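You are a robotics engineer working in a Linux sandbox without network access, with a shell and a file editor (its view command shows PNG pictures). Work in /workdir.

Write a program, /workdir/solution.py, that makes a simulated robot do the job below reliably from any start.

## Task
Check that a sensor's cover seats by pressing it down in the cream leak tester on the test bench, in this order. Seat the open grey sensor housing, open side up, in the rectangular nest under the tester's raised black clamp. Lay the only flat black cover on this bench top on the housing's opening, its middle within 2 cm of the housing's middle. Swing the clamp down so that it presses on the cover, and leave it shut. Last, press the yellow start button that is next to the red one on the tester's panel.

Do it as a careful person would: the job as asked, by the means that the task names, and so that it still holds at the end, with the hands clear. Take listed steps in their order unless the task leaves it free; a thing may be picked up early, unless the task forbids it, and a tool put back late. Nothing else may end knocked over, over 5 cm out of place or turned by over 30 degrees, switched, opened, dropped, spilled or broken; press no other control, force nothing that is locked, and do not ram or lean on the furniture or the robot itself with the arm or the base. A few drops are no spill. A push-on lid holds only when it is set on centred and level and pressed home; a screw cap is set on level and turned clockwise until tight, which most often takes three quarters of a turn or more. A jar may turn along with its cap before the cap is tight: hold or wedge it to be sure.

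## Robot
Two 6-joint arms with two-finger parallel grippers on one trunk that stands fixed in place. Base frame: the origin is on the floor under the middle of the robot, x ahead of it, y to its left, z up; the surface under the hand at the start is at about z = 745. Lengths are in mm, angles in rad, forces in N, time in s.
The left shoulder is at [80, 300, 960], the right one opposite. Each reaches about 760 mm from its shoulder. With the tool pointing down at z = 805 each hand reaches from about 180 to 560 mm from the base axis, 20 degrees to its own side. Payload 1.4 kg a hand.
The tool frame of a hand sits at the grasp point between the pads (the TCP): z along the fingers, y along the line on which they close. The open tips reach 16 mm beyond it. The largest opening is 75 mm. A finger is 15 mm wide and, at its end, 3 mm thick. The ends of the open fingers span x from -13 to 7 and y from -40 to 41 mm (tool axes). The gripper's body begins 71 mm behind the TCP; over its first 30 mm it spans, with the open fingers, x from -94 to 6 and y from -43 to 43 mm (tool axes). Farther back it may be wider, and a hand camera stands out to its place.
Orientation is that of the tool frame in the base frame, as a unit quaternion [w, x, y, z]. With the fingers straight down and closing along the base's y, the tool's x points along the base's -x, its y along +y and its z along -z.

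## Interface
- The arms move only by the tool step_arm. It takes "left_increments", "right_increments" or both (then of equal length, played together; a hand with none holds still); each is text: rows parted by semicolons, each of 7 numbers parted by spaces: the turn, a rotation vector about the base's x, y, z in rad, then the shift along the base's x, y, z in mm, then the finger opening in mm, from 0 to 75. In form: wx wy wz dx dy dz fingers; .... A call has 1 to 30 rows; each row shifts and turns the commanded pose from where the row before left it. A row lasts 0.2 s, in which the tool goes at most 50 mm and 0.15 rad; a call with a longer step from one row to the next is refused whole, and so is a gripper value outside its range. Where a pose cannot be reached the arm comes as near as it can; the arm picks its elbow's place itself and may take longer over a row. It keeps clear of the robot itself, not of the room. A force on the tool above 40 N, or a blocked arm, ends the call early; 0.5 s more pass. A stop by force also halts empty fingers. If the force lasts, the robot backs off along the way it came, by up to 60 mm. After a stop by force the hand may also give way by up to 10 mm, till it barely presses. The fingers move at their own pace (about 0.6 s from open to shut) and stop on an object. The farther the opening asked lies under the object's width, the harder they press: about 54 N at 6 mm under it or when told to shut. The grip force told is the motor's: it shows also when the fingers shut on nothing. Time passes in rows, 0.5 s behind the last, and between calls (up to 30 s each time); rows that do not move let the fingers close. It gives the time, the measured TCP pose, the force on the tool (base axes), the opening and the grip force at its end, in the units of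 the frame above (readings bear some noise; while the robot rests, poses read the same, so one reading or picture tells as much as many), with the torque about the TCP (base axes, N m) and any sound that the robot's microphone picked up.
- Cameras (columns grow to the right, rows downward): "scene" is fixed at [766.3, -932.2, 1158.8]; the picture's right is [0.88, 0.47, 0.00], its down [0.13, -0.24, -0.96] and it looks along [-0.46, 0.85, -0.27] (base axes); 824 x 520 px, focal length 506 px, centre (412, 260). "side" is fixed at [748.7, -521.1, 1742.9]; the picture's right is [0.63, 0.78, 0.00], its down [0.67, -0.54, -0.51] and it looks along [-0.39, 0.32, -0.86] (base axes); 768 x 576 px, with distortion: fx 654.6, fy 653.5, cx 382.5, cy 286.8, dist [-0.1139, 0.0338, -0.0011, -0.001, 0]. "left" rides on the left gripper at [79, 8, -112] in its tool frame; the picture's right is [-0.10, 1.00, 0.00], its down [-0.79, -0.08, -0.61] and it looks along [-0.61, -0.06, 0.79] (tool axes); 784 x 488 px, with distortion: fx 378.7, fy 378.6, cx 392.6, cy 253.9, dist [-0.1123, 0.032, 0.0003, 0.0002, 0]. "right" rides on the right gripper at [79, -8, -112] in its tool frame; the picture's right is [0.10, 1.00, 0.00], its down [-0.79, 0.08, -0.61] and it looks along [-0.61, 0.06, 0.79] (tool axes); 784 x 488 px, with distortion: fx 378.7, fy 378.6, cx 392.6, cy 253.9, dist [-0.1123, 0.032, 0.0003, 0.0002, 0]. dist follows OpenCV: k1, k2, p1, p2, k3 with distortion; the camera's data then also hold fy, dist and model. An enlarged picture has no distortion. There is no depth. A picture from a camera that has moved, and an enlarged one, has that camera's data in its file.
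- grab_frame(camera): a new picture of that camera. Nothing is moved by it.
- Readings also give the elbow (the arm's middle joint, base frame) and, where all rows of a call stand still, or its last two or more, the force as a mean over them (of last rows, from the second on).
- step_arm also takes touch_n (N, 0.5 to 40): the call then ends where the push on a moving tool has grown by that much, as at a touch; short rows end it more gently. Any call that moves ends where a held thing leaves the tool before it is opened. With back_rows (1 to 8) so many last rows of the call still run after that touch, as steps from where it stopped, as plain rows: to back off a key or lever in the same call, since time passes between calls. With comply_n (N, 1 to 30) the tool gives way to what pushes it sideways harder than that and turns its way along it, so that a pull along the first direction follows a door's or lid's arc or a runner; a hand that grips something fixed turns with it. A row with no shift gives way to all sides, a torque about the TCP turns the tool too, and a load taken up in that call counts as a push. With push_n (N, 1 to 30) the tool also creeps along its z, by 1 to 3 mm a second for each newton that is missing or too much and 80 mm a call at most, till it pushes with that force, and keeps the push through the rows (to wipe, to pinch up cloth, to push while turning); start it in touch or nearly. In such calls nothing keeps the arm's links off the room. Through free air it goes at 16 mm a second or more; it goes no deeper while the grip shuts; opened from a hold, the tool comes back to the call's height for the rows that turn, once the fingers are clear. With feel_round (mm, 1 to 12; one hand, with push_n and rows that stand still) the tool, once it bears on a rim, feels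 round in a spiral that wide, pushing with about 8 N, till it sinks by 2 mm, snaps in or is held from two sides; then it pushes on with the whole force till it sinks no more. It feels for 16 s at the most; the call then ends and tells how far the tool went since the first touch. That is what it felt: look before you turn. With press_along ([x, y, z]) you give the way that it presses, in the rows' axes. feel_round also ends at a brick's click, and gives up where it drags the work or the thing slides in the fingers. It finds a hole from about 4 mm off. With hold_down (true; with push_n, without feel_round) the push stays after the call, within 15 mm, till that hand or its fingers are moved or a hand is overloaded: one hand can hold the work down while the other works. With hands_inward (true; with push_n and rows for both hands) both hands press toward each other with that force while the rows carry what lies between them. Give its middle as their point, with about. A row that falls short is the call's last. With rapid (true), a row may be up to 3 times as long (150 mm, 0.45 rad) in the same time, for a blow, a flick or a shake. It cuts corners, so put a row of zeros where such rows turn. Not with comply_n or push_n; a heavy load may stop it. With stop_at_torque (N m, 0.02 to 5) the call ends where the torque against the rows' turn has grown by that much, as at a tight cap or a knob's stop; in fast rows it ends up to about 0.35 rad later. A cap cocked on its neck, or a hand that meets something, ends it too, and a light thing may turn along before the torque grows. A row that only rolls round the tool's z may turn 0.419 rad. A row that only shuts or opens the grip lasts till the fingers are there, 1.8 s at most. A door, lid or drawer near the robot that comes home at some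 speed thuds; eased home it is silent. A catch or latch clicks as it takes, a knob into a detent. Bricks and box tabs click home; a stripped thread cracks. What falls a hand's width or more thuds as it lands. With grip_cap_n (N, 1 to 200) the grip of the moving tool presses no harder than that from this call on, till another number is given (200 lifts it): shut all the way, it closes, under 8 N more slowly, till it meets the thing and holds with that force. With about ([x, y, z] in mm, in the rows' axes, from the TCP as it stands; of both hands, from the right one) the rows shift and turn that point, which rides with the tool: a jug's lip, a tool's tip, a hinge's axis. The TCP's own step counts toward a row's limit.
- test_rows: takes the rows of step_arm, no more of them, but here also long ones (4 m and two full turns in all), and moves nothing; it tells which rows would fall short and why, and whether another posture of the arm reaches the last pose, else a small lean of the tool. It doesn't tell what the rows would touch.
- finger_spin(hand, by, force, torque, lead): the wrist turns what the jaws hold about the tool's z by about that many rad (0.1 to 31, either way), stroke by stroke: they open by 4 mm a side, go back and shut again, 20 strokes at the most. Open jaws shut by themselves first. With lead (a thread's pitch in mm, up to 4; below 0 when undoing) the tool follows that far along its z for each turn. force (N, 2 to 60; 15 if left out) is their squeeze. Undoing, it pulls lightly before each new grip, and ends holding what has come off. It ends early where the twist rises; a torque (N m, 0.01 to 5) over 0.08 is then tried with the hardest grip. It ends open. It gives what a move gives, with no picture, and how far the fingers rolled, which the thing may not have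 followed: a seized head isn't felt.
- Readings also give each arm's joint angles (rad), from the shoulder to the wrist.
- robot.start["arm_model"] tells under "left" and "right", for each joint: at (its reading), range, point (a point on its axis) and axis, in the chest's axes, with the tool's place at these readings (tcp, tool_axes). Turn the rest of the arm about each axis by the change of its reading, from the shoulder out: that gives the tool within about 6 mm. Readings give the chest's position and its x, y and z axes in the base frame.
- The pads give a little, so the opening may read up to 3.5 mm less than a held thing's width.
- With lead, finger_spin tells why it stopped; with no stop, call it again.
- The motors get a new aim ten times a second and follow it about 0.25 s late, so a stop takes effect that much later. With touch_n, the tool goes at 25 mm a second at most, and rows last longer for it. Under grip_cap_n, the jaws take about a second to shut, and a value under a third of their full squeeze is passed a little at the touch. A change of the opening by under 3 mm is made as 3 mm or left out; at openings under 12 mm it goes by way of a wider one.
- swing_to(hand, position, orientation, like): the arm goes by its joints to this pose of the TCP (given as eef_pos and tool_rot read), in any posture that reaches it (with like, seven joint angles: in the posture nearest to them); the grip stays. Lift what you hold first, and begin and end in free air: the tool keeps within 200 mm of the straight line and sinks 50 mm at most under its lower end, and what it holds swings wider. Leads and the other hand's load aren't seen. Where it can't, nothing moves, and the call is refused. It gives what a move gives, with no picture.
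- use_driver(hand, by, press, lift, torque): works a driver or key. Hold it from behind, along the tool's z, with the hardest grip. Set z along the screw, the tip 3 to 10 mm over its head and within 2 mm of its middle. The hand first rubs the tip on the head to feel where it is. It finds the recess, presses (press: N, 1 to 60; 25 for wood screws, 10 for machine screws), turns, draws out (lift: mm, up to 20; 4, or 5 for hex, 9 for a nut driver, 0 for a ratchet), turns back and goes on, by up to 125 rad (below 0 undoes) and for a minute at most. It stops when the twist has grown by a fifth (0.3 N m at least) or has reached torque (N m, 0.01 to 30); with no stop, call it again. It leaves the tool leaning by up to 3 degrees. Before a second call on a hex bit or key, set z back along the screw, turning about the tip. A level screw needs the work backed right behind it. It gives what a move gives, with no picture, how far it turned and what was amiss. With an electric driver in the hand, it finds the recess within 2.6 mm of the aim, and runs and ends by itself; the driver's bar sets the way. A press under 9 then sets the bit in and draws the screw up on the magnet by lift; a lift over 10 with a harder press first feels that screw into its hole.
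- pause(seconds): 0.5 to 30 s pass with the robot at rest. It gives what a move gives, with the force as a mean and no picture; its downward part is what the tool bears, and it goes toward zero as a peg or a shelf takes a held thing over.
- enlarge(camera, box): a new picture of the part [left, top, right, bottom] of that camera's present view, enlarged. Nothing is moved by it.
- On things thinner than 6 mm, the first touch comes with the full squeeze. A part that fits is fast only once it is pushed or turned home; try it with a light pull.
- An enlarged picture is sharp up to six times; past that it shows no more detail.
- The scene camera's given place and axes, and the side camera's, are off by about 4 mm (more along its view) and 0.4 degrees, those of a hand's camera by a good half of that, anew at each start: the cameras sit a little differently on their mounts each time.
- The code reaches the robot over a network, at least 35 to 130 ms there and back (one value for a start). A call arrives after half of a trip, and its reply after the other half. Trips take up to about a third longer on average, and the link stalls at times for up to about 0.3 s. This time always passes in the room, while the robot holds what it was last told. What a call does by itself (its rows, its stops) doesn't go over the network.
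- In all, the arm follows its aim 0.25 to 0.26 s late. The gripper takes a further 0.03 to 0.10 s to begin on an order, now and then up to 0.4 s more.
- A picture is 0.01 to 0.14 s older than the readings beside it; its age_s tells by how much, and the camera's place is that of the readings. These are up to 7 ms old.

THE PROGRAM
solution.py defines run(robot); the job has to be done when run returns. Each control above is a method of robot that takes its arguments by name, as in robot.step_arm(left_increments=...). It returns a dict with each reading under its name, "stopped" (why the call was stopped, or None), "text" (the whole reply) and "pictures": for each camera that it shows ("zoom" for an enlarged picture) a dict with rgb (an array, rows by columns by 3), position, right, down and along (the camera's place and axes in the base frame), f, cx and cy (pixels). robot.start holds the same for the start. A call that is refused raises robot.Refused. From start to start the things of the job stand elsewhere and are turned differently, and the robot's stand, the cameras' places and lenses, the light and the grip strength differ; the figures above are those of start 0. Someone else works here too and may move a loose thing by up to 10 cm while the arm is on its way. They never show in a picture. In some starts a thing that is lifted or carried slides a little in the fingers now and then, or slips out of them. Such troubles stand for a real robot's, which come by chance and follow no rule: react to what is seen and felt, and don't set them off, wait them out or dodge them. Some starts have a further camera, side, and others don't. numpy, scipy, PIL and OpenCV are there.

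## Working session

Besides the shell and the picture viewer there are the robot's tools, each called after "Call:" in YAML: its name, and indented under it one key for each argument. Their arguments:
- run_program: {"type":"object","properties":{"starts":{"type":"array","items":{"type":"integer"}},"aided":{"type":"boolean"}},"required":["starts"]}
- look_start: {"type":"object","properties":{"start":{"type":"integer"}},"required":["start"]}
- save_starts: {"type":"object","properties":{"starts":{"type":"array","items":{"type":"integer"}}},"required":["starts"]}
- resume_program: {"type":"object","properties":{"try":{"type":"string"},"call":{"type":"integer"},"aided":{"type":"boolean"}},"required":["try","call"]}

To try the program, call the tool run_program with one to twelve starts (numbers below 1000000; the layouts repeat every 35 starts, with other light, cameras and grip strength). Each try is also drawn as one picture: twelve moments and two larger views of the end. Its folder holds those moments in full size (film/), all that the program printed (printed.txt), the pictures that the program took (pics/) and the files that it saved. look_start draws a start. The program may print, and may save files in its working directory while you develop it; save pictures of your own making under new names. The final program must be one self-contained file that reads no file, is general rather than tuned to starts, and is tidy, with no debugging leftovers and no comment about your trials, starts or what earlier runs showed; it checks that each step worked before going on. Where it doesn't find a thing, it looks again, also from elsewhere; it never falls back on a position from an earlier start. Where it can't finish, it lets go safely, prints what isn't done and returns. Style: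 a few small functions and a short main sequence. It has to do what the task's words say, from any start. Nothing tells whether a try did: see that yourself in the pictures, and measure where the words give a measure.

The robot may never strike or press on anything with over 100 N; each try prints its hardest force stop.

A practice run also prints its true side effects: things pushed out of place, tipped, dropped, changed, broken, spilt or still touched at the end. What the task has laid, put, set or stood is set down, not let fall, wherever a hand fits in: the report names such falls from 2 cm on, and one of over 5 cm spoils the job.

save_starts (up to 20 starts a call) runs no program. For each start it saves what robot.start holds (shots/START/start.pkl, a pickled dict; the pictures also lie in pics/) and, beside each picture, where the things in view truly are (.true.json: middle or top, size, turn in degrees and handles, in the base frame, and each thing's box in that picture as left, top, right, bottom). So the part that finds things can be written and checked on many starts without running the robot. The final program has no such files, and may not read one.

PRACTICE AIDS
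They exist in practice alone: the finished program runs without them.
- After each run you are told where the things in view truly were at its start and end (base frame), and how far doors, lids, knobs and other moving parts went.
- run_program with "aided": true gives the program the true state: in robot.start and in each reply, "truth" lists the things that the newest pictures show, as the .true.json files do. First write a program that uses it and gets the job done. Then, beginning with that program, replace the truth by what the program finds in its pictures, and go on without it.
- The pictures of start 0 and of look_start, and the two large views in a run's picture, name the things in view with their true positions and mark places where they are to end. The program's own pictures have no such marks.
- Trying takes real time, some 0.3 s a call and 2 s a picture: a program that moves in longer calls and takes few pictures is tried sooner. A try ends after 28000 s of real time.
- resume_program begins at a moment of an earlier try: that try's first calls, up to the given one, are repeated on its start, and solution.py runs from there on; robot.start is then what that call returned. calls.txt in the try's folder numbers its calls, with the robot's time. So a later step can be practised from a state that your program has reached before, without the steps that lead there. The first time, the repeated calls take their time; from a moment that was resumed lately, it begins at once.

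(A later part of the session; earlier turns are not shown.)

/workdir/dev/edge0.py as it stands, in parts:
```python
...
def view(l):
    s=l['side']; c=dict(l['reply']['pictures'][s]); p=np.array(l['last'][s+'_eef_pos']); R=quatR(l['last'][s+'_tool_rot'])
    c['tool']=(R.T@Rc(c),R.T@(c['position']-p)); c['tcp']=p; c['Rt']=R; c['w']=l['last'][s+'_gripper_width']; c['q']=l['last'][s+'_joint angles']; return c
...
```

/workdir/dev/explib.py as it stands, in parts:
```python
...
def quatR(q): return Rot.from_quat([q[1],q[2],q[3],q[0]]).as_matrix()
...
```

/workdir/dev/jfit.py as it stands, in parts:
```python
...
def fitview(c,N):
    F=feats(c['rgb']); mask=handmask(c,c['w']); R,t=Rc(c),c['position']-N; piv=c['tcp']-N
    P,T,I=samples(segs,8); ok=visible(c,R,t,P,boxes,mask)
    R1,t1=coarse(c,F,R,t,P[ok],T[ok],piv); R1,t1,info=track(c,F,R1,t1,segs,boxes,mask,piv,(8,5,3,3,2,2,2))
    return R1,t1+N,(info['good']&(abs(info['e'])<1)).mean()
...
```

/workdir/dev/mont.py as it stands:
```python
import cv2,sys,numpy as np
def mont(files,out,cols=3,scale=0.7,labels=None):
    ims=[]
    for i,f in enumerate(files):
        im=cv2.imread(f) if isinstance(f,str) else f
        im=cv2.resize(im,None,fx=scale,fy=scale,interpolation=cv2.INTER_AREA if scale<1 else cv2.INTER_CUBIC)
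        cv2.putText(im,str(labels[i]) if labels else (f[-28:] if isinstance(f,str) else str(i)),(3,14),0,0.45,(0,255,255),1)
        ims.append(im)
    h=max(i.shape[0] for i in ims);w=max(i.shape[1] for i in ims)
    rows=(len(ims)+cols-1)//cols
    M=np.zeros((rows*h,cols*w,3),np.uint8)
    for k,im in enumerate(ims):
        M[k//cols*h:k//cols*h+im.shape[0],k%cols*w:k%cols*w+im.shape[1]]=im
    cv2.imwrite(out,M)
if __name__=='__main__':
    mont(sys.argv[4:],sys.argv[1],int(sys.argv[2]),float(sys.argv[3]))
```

```bash
mkdir -p /workdir/dev && cd /workdir && cat > dev/core.py <<'E'
"""Seat the sensor housing and its cover in the leak tester, shut the clamp and press start.

Everything is planned in the work frame. Its origin lies on the bench top under the middle of the
nest, x points toward the tester's panel, y to the left and z up. Lengths are in mm and poses are
4 x 4 matrices. The hand cameras find things by fitting edge models to their pictures, and each
picture of the tester's fixture also corrects what the arm believes about its own joints.
"""
from itertools import combinations, product

import cv2
import numpy as np
from numpy.linalg import inv, norm

DEGREE = np.pi / 180
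BENCH_HEIGHT = 745
TIP = 16            # how far the fingertips reach beyond the tool's origin
WIDE = 75           # largest opening of the fingers
WIDTH = 52          # width of the housing and the cover, across which both are gripped


class Trouble(Exception):
    """The job cannot be carried on."""


# ------------------------------------------------------------------------------------ poses

def frame(shift=(0, 0, 0), turn=(0, 0, 0)):
    pose = np.eye(4)
    pose[:3, :3] = cv2.Rodrigues(np.array(turn, float))[0]
    pose[:3, 3] = shift
    return pose


def level(x, y, z, yaw=0):
    return frame((x, y, z), (0, 0, yaw * DEGREE))


def hand_at(tips, yaw=0, pitch=0):
    """The pose with the fingertips at a point; with a pitch they lean away from the camera."""
    return level(*tips, yaw) @ frame(turn=(0, np.pi - pitch * DEGREE, 0)) @ frame((0, 0, -TIP))


def shifted(pose, x=0, y=0, z=0):
    return frame((x, y, z)) @ pose


def nudged(pose, step, pivot=None):
    """The pose after a step (shift and turn in work axes) about its origin or another pivot."""
    pivot = pose[:3, 3] if pivot is None else pivot
    return frame(pivot + step[:3], step[3:]) @ frame(-pivot) @ pose


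def step_to(goal, pose):
    turn = cv2.Rodrigues(goal[:3, :3] @ pose[:3, :3].T)[0].ravel()
    return np.r_[goal[:3, 3] - pose[:3, 3], turn]


def apply(pose, points):
    return points @ pose[:3, :3].T + pose[:3, 3]


def tilt(pose):
    return np.arccos(min(1, pose[2, 2])) / DEGREE


# ------------------------------------------------------------------------------------ shapes

def block(x, y, z):
    """A box given by its extent along each axis, as its lowest and highest corner."""
    return np.array([x, y, z], float).T


def rectangle(x, y, z):
    corners = np.array([(x[0], y[0], z), (x[1], y[0], z), (x[1], y[1], z), (x[0], y[1], z)], float)
    return list(zip(corners, np.roll(corners, -1, axis=0)))


def uprights(x, y, z):
    return [(np.array([a, b, z[0]]), np.array([a, b, z[1]])) for a in x for b in y]


def walls(outer, inner, z):
    (a, b), (c, d) = outer, inner
    return [block((-a, -c), (-b, b), z), block((c, a), (-b, b), z),
            block((-a, a), (-b, -d), z), block((-a, a), (d, b), z)]


def sampled(edges, spacing):
    """Points along the edges, each with the direction of its edge."""
    samples = []
    for start, end in edges:
        count = max(2, int(norm(end - start) / spacing))
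        samples += [(start + (end - start) * (i + 0.5) / count, (end - start) / norm(end - start))
                    for i in range(count)]
    return np.array(samples, np.float32)


class Shape:
    """A thing as the camera knows it: its top outline, its other edges and its solid boxes."""

    def __init__(self, name, outline, edges, solids, spacing, plain=False):
        self.name, self.solids, self.plain = name, np.array(solids), plain
        self.outline = sampled(outline, 3 * spacing)
        self.edges = sampled(outline + edges, spacing)
        self.height = self.solids[:, 1, 2].max()


LONG, SHORT = (-36, 36), (-26, 26)
PLATE = block((-90, 130), (-100, 100), (0, 20))
NEST = block((-38, 38), (-58.8, 58.8), (20, 35.8))
POST = block((72.4, 101), (-29.8, 29.8), (20, 71.2))
RAISED_CLAMP = [block((74, 98), (-23, 23), (71, 190)), block((50, 80), (-33, 33), (142, 190))]
NEIGHBOURS = [block((180, 500), (-290, 85), (0, 600)),          # the tester's cabinet
              block((15, 300), (145, 405), (0, 60)), block((45, 300), (145, 405), (0, 100)),
              block((75, 300), (125, 420), (0, 245)),           # parts bins and their shelf
              block((-85, 300), (415, 750), (0, 85)), block((0, 300), (450, 700), (0, 600))]  # press
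FURNITURE = np.array([PLATE, NEST, POST] + RAISED_CLAMP + NEIGHBOURS)
FLOOR = 30          # height of the nest's floor

FIXTURE = Shape(
    "fixture",
    rectangle(*PLATE.T[:2], 20) + rectangle(*NEST.T[:2], 35.8),
    rectangle(*PLATE.T[:2], 1.5) + rectangle(*NEST.T[:2], 20) + uprights(*POST.T)
    + rectangle((-29.9, 29.9), (-50.9, 50.9), 35.8) + rectangle((-29.9, 29.9), (-50.9, 50.9), FLOOR)
    + rectangle(*POST.T[:2], 20) + rectangle(*POST.T[:2], 71.2),
    [PLATE, POST] + RAISED_CLAMP + walls((38, 58.8), (29.9, 50.9), (20, 35.8)), 4)
HOUSING = Shape(
    "housing",
    rectangle(LONG, SHORT, 22),
    rectangle((-33, 33), (-23, 23), 22) + rectangle((-33, 33), (-23, 23), 3)
    + rectangle(LONG, SHORT, 0) + uprights(LONG, SHORT, (0, 22)),
    walls((36, 26), (33, 23), (0, 22)) + [block(LONG, SHORT, (0, 3)),
                                          block((-48, -36), (-11, 11), (0, 17)),
                                          block((36, 48), (-11, 11), (0, 17))], 2.5)
COVER = Shape(
    "cover", rectangle(LONG, SHORT, 3), rectangle(LONG, SHORT, 0),
    [block(LONG, SHORT, (0, 3))], 2.5, plain=True)


def hand_pieces(opening):
    """The hand as convex pieces in the tool frame: first those that its own camera can see."""
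    def piece(*corners):
        return np.array(corners, float)

    seen = [piece(*product((7, -30), (-opening / 2 - 25, -opening / 2 + 35), (-62, -72))),
            piece(*product((2, -30), (-45, 45), (-69, -85)))]
    for side in (-1, 1):
        mirror, shift = np.array([1, side, 1]), np.array([0, opening / 2, 0])
        knuckle = [(7, 8, -12), (7, 0, -12), (-26, 0, -12), (-26, 5, -12)]
        seen += [(piece(*knuckle, *product((7, -7), (0, 3), (TIP,))) + shift) * mirror,
                 (piece(*knuckle, (7, 25, -50), (7, 25, -71), (7, 0, -71), (-55, 0, -50),
                        (-55, 25, -71)) + shift) * mirror]
    unseen = [piece(*product((-94, 6), (-43, 43), (-71, -88))),
              piece(*product((-76, -12), (-32, 32), (-88, -190))),
              piece(*product((66, 102), (-22, 22), (-104, -138)))]
    return seen, unseen


def hand_points(opening):
    seen, unseen = hand_pieces(opening)
    return np.array([a + (b - a) * share for piece in seen + unseen
                     for a, b in combinations(piece, 2) for share in (0, 1 / 3, 2 / 3, 1)])


def clearance(points, boxes=FURNITURE):
    """The least gap between the points and the boxes; below zero where they overlap."""
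    gaps = np.maximum(boxes[:, None, 0] - points, points - boxes[:, None, 1])
    return (norm(np.maximum(gaps, 0), axis=2) + np.minimum(gaps.max(axis=2), 0)).min()


def blocked(points, eye, boxes, behind=False):
    """Which points have a box between them and the eye, or also behind them."""
    ray = eye - points + 1e-6
    ends = (boxes[:, :, None] + np.array([0.3, -0.3])[:, None, None] - points) / ray
    enter, leave = ends.min(axis=1).max(axis=2), ends.max(axis=1).min(axis=2)
    return ((enter < leave) & ((leave > 0) | behind) & (enter < 1)).any(axis=0)


# ------------------------------------------------------------------------------------ vision

def camera_pose(shot):
    u, _, vt = np.linalg.svd(np.array([shot["right"], shot["down"], shot["along"]]).T)
    pose = frame(shot["position"])
    pose[:3, :3] = u @ vt
    return pose


def lookup(image, pixels):
    pixels = np.asarray(pixels, np.float32)
    flat = pixels.reshape(len(pixels), -1, 2)
    values = cv2.remap(image, flat, None, cv2.INTER_LINEAR, borderMode=cv2.BORDER_REPLICATE)
    return values.reshape(pixels.shape[:-1] + image.shape[2:])


class View:
    """A hand camera's picture, the pose it was taken from, and what stands in its way."""

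    def __init__(self, shot, hand, mount, opening):
        self.shot, self.hand, self.mount, self.blockers = shot, hand, mount, []
        self.colour = cv2.GaussianBlur(shot["rgb"].astype(np.float32), (0, 0), 0.7)
        log = np.log(self.colour + 12)
        self.tones = np.dstack([log.mean(axis=2), 1.5 * (log[..., 1] - log[..., 0])])
        fingers = np.zeros(log.shape[:2], np.uint8)
        for piece in hand_pieces(opening)[0]:
            corners = self.lens(apply(inv(mount), piece)).astype(np.int32)
            cv2.fillPoly(fingers, [cv2.convexHull(corners)], 1)
        self.free = 1 - cv2.dilate(fingers, np.ones((15, 15), np.uint8)).astype(np.float32)
        self.free[:5] = self.free[-5:] = self.free[:, :5] = self.free[:, -5:] = 0

    @property
    def camera(self):
        return self.hand @ self.mount

    def lens(self, points):
        """Pixels of points given in the camera's frame."""
        shot, depth = self.shot, np.maximum(points[..., 2], 10)
        k1, k2, p1, p2, k3 = (float(k) for k in shot.get("dist", np.zeros(5)))
        x, y = np.clip(points[..., 0] / depth, -3, 3), np.clip(points[..., 1] / depth, -3, 3)
        r2 = x * x + y * y
        gain = 1 + r2 * (k1 + r2 * (k2 + r2 * k3))
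        u = x * gain + 2 * p1 * x * y + p2 * (r2 + 2 * x * x)
        v = y * gain + 2 * p2 * x * y + p1 * (r2 + 2 * y * y)
        return np.stack([shot["cx"] + shot["f"] * u, shot["cy"] + shot.get("fy", shot["f"]) * v], -1)

    def pixels(self, points):
        return self.lens(apply(inv(self.camera), points))

    def traces(self, samples, poses):
        """Pixels and unit normals of edge samples, for each of the poses of their shape."""
        into = (inv(self.camera) @ poses).astype(np.float32)
        turn = np.swapaxes(into[..., :3, :3], -1, -2)
        points = samples[:, 0] @ turn + into[..., None, :3, 3]
        pixels = self.lens(points)
        along = self.lens(points + samples[:, 1] @ turn) - pixels
        along /= norm(along, axis=-1, keepdims=True) + 1e-6
        return pixels, np.stack([along[..., 1], -along[..., 0]], -1)

    def visible(self, shape, pose):
        """The edge samples in plain view; of a plain shape only those on its silhouette."""
        own, eye = shape.edges[:, 0], self.camera[:3, 3]
        points = apply(pose, own)
        seen = lookup(self.free, self.pixels(points)) > 0.9
        seen &= ~blocked(own, apply(inv(pose), eye), shape.solids, shape.plain)
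        for other, place in self.blockers:
            if other is not shape:
                seen &= ~blocked(apply(inv(place), points), apply(inv(place), eye), other.solids)
        return shape.edges[seen]

    def slopes(self, blur):
        smooth = cv2.GaussianBlur(self.tones, (0, 0), blur)
        return np.dstack([cv2.Sobel(smooth, -1, 1, 0), cv2.Sobel(smooth, -1, 0, 1)]) * (blur / 8)


def edge_match(view, slopes, samples, poses):
    """For each pose, how well the picture's edges run along the samples, from 0 to 1."""
    pixels, normals = view.traces(samples, poses)
    slope, nx, ny = lookup(slopes, pixels), normals[..., :1], normals[..., 1:]
    across = norm(slope[..., :2] * nx + slope[..., 2:] * ny, axis=-1)
    along = norm(slope[..., :2] * ny - slope[..., 2:] * nx, axis=-1)
    strength = np.maximum(across - along, 0)
    free = lookup(view.free, pixels)
    return (free * strength / (strength + 0.04) + (1 - free) * 0.3).mean(axis=-1)


def nearest_edges(view, pixels, normals, radius):
    """How far along each normal the nearest clear edge lies, and whether there is one."""
    places = np.arange(-radius - 1, radius + 1.01, 0.5)
    tangents = normals[:, ::-1] * (1, -1)
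    patch = (pixels[:, None, None] + normals[:, None, None] * places[:, None, None]
             + tangents[:, None, None] * np.arange(-2, 3)[:, None])
    profile = lookup(view.tones, patch).mean(axis=2)
    rise = norm(profile[:, 2:] - profile[:, :-2], axis=2)
    before, here, after = rise[:, :-2], rise[:, 1:-1], rise[:, 2:]
    at = places[2:-2] + 0.25 * (before - after) / np.minimum(before + after - 2 * here, -1e-6)
    peak = (here >= after) & (here > before) & (here > 0.025)
    merit = peak * np.minimum(here, 0.15) * np.exp(-0.5 * (np.clip(at, -50, 50) / (0.6 * radius)) ** 2)
    best = np.arange(len(pixels)), merit.argmax(axis=1)
    return np.where(peak[best], at[best], 0), peak[best]


def coarse_step(view, shape, pose, pivot, span):
    """The slide and turn in the shape's own plane, within span, that best match its edges."""
    samples = view.visible(shape, pose)[::3]
    if len(samples) < 8:
        return np.zeros(6)
    slides = np.arange(-span, span + 0.1, 1.5)
    turns = np.arange(-span, span + 0.1, 3) * 0.6 * DEGREE
    moves = np.array([[frame(turn=(0, 0, turn))] * len(slides) ** 2 for turn in turns])
    moves[:, :, :2, 3] = list(product(slides, slides))
    poses = pose @ moves.reshape(-1, 4, 4)
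    best = poses[edge_match(view, view.slopes(1.5), samples, poses).argmax()] @ inv(pose)
    return step_to(best @ frame(pivot), frame(pivot))


def fit(view, shape, pose, doubt, span=9, pivot=None):
    """Fit a shape near a pose that is known up to the covariance doubt.

    Returns the step to the fitted pose, its covariance and the share of edges that were found.
    """
    pivot = pose[:3, 3] if pivot is None else pivot
    step, prior = coarse_step(view, shape, pose, pivot, span), inv(doubt)
    for radius in (6, 4, 3, 2, 2):
        now = nudged(pose, step, pivot)
        samples = view.visible(shape, now)
        if len(samples) < 0.12 * len(shape.edges):
            return np.zeros(6), doubt, 0.0
        pixels, normals = view.traces(samples, now)
        away, found = nearest_edges(view, pixels, normals, radius)
        points = apply(now, samples[:, 0].astype(float))
        moves = list(np.eye(3)) + [np.cross(axis, points - pivot - step[:3]) for axis in np.eye(3)]
        slope = np.array([((view.pixels(points + move * 1e-3) - view.pixels(points)) * normals).sum(1)
                          for move in moves]).T * 1e3
        change = np.zeros(6)
        for _ in range(5):
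            weight = found / (1 + ((away - slope @ change) / (radius / 4)) ** 2) / 1.5 ** 2
            firmness = slope.T @ (weight[:, None] * slope) + prior
            change = np.linalg.solve(firmness, slope.T @ (weight * away) - prior @ step)
        step = step + change
    return step, inv(firmness), (found & (abs(away - slope @ change) < 1)).mean()


def is_mat(colour):
    return (colour[..., 1] > 1.35 * colour[..., 0]) & (colour[..., 1] > colour[..., 2])


def likely_poses(view, shape, places, yaws, count):
    """The level poses at distinct places whose outline matches the picture best."""
    pixels = view.pixels(places + (0, 0, shape.outline[:, 0, 2].max()))
    places = places[(lookup(view.free, pixels[None])[0] > 0.5)
                    & ~is_mat(lookup(view.colour, pixels[None])[0])]
    if not len(places):
        return []
    blur = np.clip(900 / np.median(norm(places - view.camera[:3, 3], axis=1)), 2, 4)
    slopes, poses, scores = view.slopes(blur), [], []
    for yaw in yaws:
        poses.append(np.tile(level(0, 0, 0, yaw), (len(places), 1, 1)))
        poses[-1][:, :3, 3] = places
        scores.append(edge_match(view, slopes, shape.outline, poses[-1]))
    poses, scores, best = np.concatenate(poses), np.concatenate(scores), []
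    while len(best) < count and scores.max() > 0.35:
        best.append(poses[scores.argmax()])
        scores[norm(poses[:, :2, 3] - best[-1][:2, 3], axis=1) < 12] = 0
    return best
E
cat > dev/t1.py <<'E'
import sys,pickle,time; sys.path.insert(0,'dev')
from core import *
from explib import quatR
from mont import mont
np.set_printoptions(precision=1,suppress=True,linewidth=170)
def mk(l,N):
    s=l['side']; shot=l['reply']['pictures'][s]; H=frame(l['last'][s+'_eef_pos']); H[:3,:3]=quatR(l['last'][s+'_tool_rot'])
    return View(shot,frame(-N)@H,inv(H)@camera_pose(shot),l['last'][s+'_gripper_width'])
def over(im,view,shape,pose,col):
    s=view.visible(shape,pose)
    if len(s):
      for p in view.traces(s,pose)[0]: im[int(round(p[1])),int(round(p[0]))]=col
ims=[]
for run in ('006_start8','006_start0'):
    L=pickle.load(open(f'runs/{run}/log.pkl','rb')); T=L[-1]['truth']; N=np.array([*T['leak tester nest']['top'][:2],745])
    print(run,[(np.array(T[k]['centre'])-N,T[k]['yaw']) for k in('sensor housing','cover')])
    for l in [L[i] for i in (0,1,6,9,30,31)]:
        v=mk(l,N); im=v.shot['rgb'][...,::-1].copy(); t=time.time()
        places=np.array(list(product(np.arange(-150,150,6),np.arange(-250,250,6),[0])),float)
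        P=likely_poses(v,FIXTURE,places,np.arange(-15,16,2.5),3); t1=time.time()
        D=np.diag([10,10,6,.04,.04,.06])**2
        r=[(fit(v,FIXTURE,p,D,9,v.hand[:3,3]),p) for p in P]
        print(l['tag'],'fix',[(p[:2,3],round(f[2],2)) for f,p in r],'%.2f %.2f'%(t1-t,time.time()-t1))
        st,c,q=fit(v,FIXTURE,np.eye(4),D,12,v.hand[:3,3]); v.hand=inv(nudged(np.eye(4),st,v.hand[:3,3]))@v.hand; print('   ',st[:3],st[3:]/DEGREE,q,np.sqrt(np.diag(c))*[1,1,1,57,57,57])
        over(im,v,FIXTURE,np.eye(4),(0,255,255))
        places=np.array(list(product(np.arange(-215,150,4),np.arange(-480,430,4),[0])),float)
        for sh,col in((HOUSING,(0,0,255)),(COVER,(255,0,255))):
            t=time.time(); P=likely_poses(v,sh,places,np.arange(0,180,6),5); t1=time.time()
            r=[(fit(v,sh,p,np.diag([10,10,3,.03,.03,.15])**2,4.5),p) for p in P]
            print('   ',sh.name,[(nudged(p,f[0])[:3,3],round(f[2],2)) for f,p in r],'%.2f %.2f'%(t1-t,time.time()-t1))
            if r: f,p=max(r,key=lambda a:a[0][2]); over(im,v,sh,nudged(p,f[0]),col)
        ims.append(im)
mont([ims[i] for i in(0,4,6,10)],'dev/m1.png',2,1)
E
python3 dev/t1.py 2>&1 | sed 's/array//g; s/np.float64//g'
```

```text
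006_start8 [(([-38., 186.,  11.]), -132.0), (([-162., -119.,    1.]), -112.0)]
0 fix [(([-24.,  -4.]), (0.66)), (([-12.,  -4.]), (0.89)), (([-24., -16.]), (0.89))] 0.24 0.17
    [-3.4 -4.9 -2.4] [ 0.7  1.3 -1. ] 0.8873720136518771 [0.9 2.1 1.5 0.3 0.2 0.2]
    housing [(([-169.4, -117.7,   -1.4]), (0.43)), (([-37.5, 187. ,  -0.7]), (0.94)), (([-49.8, 173.6,  -0.6]), (0.67)), (([100.9,   5. ,  -0.9]), (0.4)), (([ 96.1, 345.5,   0.4]), (0.57))] 0.73 0.12
    cover [(([-160.4, -119.7,   -3.9]), (1.0)), (([-25. , 199.9,   0.3]), (0.98)), (([-37.2, 186.2,  -0.8]), (0.95)), (([121.6,   8.6,   1.2]), (0.78)), (([119.5, 368.6,  -0.7]), (0.58))] 0.68 0.08
1 fix [(([-24.,  -4.]), (0.9)), (([-12.,  -4.]), (0.89)), (([-24., -16.]), (0.89))] 0.22 0.16
    [-2.4 -5.7 -2.9] [ 0.7  1.2 -0.8] 0.8923357664233577 [0.6 1.5 1.4 0.2 0.2 0.2]
    housing [(([-176. , -112.2,    3.3]), (0.33)), (([114.9,  -2. ,   0.2]), (0.66)), (([101.9, -64.2,   0.3]), (0.49)), (([-37.1, 186.8,  -0.1]), (0.78)), (([ 48.5, 370.8,  -1.2]), (0.54))] 0.53 0.10
    cover [(([-160.7, -119.2,   -2.6]), (1.0)), (([122.1, -53.8,  -0.1]), (0.76)), (([128.3, -63.7,   1.2]), (0.61)), (([ 76.1, 382.5,  -1. ]), (0.58)), (([-41.1, 182.2,   0.9]), (0.97))] 0.52 0.08
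6 fix [(([ 0., -4.]), (0.87)), (([-12.,  -4.]), (0.88)), (([102., 218.]), (0.62))] 0.23 0.13
    [-1.5 -2.7 -0.7] [ 0.9  1.2 -1.2] 0.8713968957871396 [0.2 0.4 0.3 0.2 0.1 0.1]
    housing [(([-37.9, 186.7,  -0.8]), (0.79)), (([ 63.8, 245.1,  -0. ]), (0.53)), (([101.1, -64. ,  -0.2]), (0.37)), (([ 76.2, 244.9,   0.6]), (0.53)), (([ 47.1, 235.6,   2.7]), (0.42))] 0.47 0.10
    cover [(([ 85. , 274.2,   1. ]), (0.67)), (([ 95. , 283.2,  -0.2]), (0.52)), (([-17.8, 210.7,   0.4]), (0.85)), (([ 76.9, 263.1,  -0.8]), (0.6)), (([ 95.5, 264.7,   0.5]), (0.56))] 0.50 0.07
9 fix [(([-48.,  -4.]), (0.48)), (([  0., -46.]), (0.51)), (([  0., -28.]), (0.49))] 0.16 0.12
    [ 1.3 -2.6 -1.6] [ 0.7  1.2 -1.2] 0.8025 [0.2 0.2 0.4 0.2 0.1 0.1]
    housing [(([-154.3, -120.9,    0.6]), (0.42)), (([-65.9,  59.3,   2.9]), (0.18)), (([ -2. , -26. ,   1.2]), (0.5)), (([ -2.3, -35.2,   1.4]), (0.48)), (([-65.6, -19.3,   8.5]), (0.34))] 0.34 0.10
    cover [(([-163.8, -119.6,    0.4]), (1.0)), (([-65.7,  84. ,   0.5]), (0.61)), (([-64.9,  -3.2,   6.1]), (0.66)), (([-64.8, -18.3,   6.4]), (0.64)), (([-65.1,  11.9,   5.1]), (0.65))] 0.37 0.08
L0 fix [(([108., 206.]), (0.49)), (([ 90., 206.]), (0.46)), (([ 90., 218.]), (0.45))] 0.15 0.15
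    [-1.  -2.1 -1.5] [ 0.4 -1.5  0.7] 0.8410852713178295 [3.4 2.4 3.5 0.4 0.4 0.4]
    housing [(([-171. ,  -94.6,   -1.5]), (0.49)), (([-35.2, 185.1,  -1.8]), (0.89)), (([ 39.7, 208.8,  -0.7]), (0.47)), (([-180.5,  -90.5,    0.1]), (0.39)), (([-171. ,  -92.7,   -0.4]), (0.48))] 0.47 0.11
    cover [(([-160.7, -122.2,   -1.7]), (0.76)), (([-21.9, 175.4,   1.1]), (0.97)), (([-35.4, 187.5,  -0.6]), (0.84)), (([-160.1, -123.9,   -2.9]), (0.79)), (([ 58.3, 203.8,  -0.9]), (0.64))] 0.43 0.08
L1 fix [(([18., -4.]), (0.84)), (([ 6., -4.]), (0.84)), (([12.,  8.]), (0.82))] 0.24 0.16
    [ 0.9 -3.7 -2.2] [-0.2 -1.7  0.8] 0.8415672913117547 [1.4 1.4 2.5 0.2 0.3 0.2]
    housing [(([-171.7, -100.3,   -1.2]), (0.5)), (([-35.7, 185.8,  -1.6]), (0.92)), (([148. , 341.2,   2.2]), (0.51)), (([ 99. , 338.8,   0.3]), (0.55)), (([122.5, 339.7,   2.2]), (0.53))] 0.67 0.11
    cover [(([-161.2, -123. ,   -2.5]), (0.83)), (([-23.2, 180.7,  -1.7]), (1.0)), (([122.4, 339.4,   0.9]), (0.7)), (([-32.4, 189.5,  -2.1]), (0.77)), (([ 62.1, 232.5,   0. ]), (0.96))] 0.66 0.07
006_start0 [(([-56., 184.,  11.]), -81.0), (([ -52., -254.,    1.]), -12.0)]
0 fix [(([12., -4.]), (0.83)), (([ 0., -4.]), (0.84)), (([24., -4.]), (0.83))] 0.24 0.16
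    [ 1.  -1.9 -2.2] [-0.1 -1.9 -0.8] 0.8388214904679376 [0.9 2.1 1.5 0.3 0.2 0.2]
    housing [(([ -65.7, -245.7,   -1.4]), (0.34)), (([-54.7, 185.7,  -1.7]), (0.9)), (([99.8,  3.8,  0.6]), (0.32)), (([ 81.5, 347.2,  -0.3]), (0.54)), (([-69.1, 179.5,  -0.9]), (0.4))] 0.64 0.11
    cover [(([ -49.4, -257.1,   -3.2]), (0.96)), (([120.3,   6.7,   0.9]), (0.8)), (([-42.9, 192.8,   0.4]), (0.99)), (([102.6, 371.1,   0.4]), (0.87)), (([-56.1, 191.9,  -1.9]), (0.66))] 0.63 0.07
1 fix [(([12., -4.]), (0.81)), (([ 0., -4.]), (0.81)), (([66., -4.]), (0.4))] 0.21 0.16
    [ 1.2 -0.8 -1.2] [-0.1 -1.9 -0.7] 0.809433962264151 [0.6 1.6 1.4 0.2 0.2 0.2]
    housing [(([ -69.3, -242.5,   -1.6]), (0.36)), (([110. ,  10.3,   0.8]), (0.43)), (([100.3, -65.1,   0.5]), (0.38)), (([108.9,  -3.3,   1.6]), (0.48)), (([-54.9, 185.6,  -0.9]), (0.84))] 0.51 0.11
    cover [(([ -48.8, -257.3,   -3.3]), (0.95)), (([150.9,   3. ,  -0.1]), (0.68)), (([126.6, -65.4,   1.6]), (0.61)), (([138.7,  -3.3,   0.8]), (0.9)), (([129. ,  70.2,   0.3]), (0.61))] 0.52 0.07
6 fix [(([6., 2.]), (0.92)), (([-6.,  2.]), (0.53)), (([-66.,   2.]), (0.42))] 0.21 0.13
    [2.  2.2 0.7] [-0.6 -1.8 -1.4] 0.9205607476635514 [0.1 0.4 0.2 0.2 0.1 0.1]
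    housing [(([-53.7, 188.5,  -3.4]), (0.9)), (([ 93.4, -55.8,  -0.6]), (0.45)), (([90.2, 60.2,  0.4]), (0.42)), (([ 63.5, 245.6,  -2.5]), (0.45)), (([-62.9, -63. ,   0.1]), (0.35))] 0.47 0.10
    cover [(([-45.4, 198.4,  -2.5]), (0.84)), (([-55.3, 186.3,  -2.3]), (0.68)), (([-41.6, 205.4,   2.7]), (0.96)), (([126.3, -56.3,   0.3]), (0.95)), (([124.7,  68.2,   0.7]), (0.79))] 0.50 0.07
9 fix [(([-48.,   2.]), (0.4)), (([  0., -40.]), (0.49)), (([24.,  2.]), (0.3))] 0.16 0.13
    [-1.5  4.3 -0.2] [-1.  -1.8 -0.7] 0.7809110629067245 [0.2 0.2 0.3 0.1 0.1 0.1]
    housing [(([-63.3,  61.8,  -0.2]), (0.28)), (([ -2.3, -27.9,   0.7]), (0.44)), (([-63.1, -28.8,  -0.1]), (0.31)), (([-62.7,  -8.2,   0.1]), (0.4)), (([-66.2, -65.6,   1.2]), (0.28))] 0.36 0.11
    cover [(([-64.7,  83.4,   2.8]), (0.33)), (([ -0. , -24.9,   0.2]), (0.66)), (([ -1.5, -72.8,   1.9]), (0.53)), (([-67.1,  86.1,   1. ]), (0.42)), (([-65.9, -61.7,   7.7]), (0.51))] 0.38 0.08
L0 fix [(([-24.,  14.]), (0.75)), (([-24.,  26.]), (0.76)), (([-18.,   2.]), (0.78))] 0.17 0.11
    [4.9 2.1 0.7] [ 0.8  1.3 -0.9] 0.6027874564459931 [4.6 2.  4.3 0.4 0.6 0.4]
    housing [(([ -74.4, -216.7,   -1.2]), (0.64)), (([ 72.7, 342.5,  -0. ]), (0.44)), (([122.5, 342.4,   1. ]), (0.48)), (([ -75. , -214. ,    0.1]), (0.62)), (([135. , 347.9,   1.1]), (0.66))] 0.51 0.11
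    cover [(([ -59.8, -258.1,   -0.8]), (0.85)), (([ 95.3, 338. ,   0.3]), (0.69)), (([ -58.6, -261.7,   -2.4]), (0.8)), (([ -59.2, -257.4,   -0.6]), (0.83)), (([ 156.7, -467.2,   -2.2]), (0.28))] 0.47 0.07
L1 fix [(([ 78., 212.]), (0.41)), (([ 54., 212.]), (0.45)), (([114., 212.]), (0.5))] 0.25 0.15
    [-24.2   1.1  -2.1] [ 1.2 -1.3  1.2] 0.5 [3.3 2.  3.3 0.3 0.4 0.3]
    housing [(([ -76.5, -223.5,   -2. ]), (0.62)), (([-53.7, 180.9,  -2.2]), (0.59)), (([128.4, 331.8,   0.6]), (0.51)), (([ 78.5, 333.4,  -0. ]), (0.46)), (([103.8, 332.8,   1.3]), (0.42))] 0.64 0.11
    cover [(([-44.3, 174.5,   0.5]), (0.96)), (([ -60.8, -252.8,    0.2]), (0.57)), (([149.6, 331.6,   0.4]), (0.71)), (([100.6, 332.7,  -0.8]), (0.78)), (([128.4, 331.3,  -0.8]), (0.82))] 0.61 0.08
```

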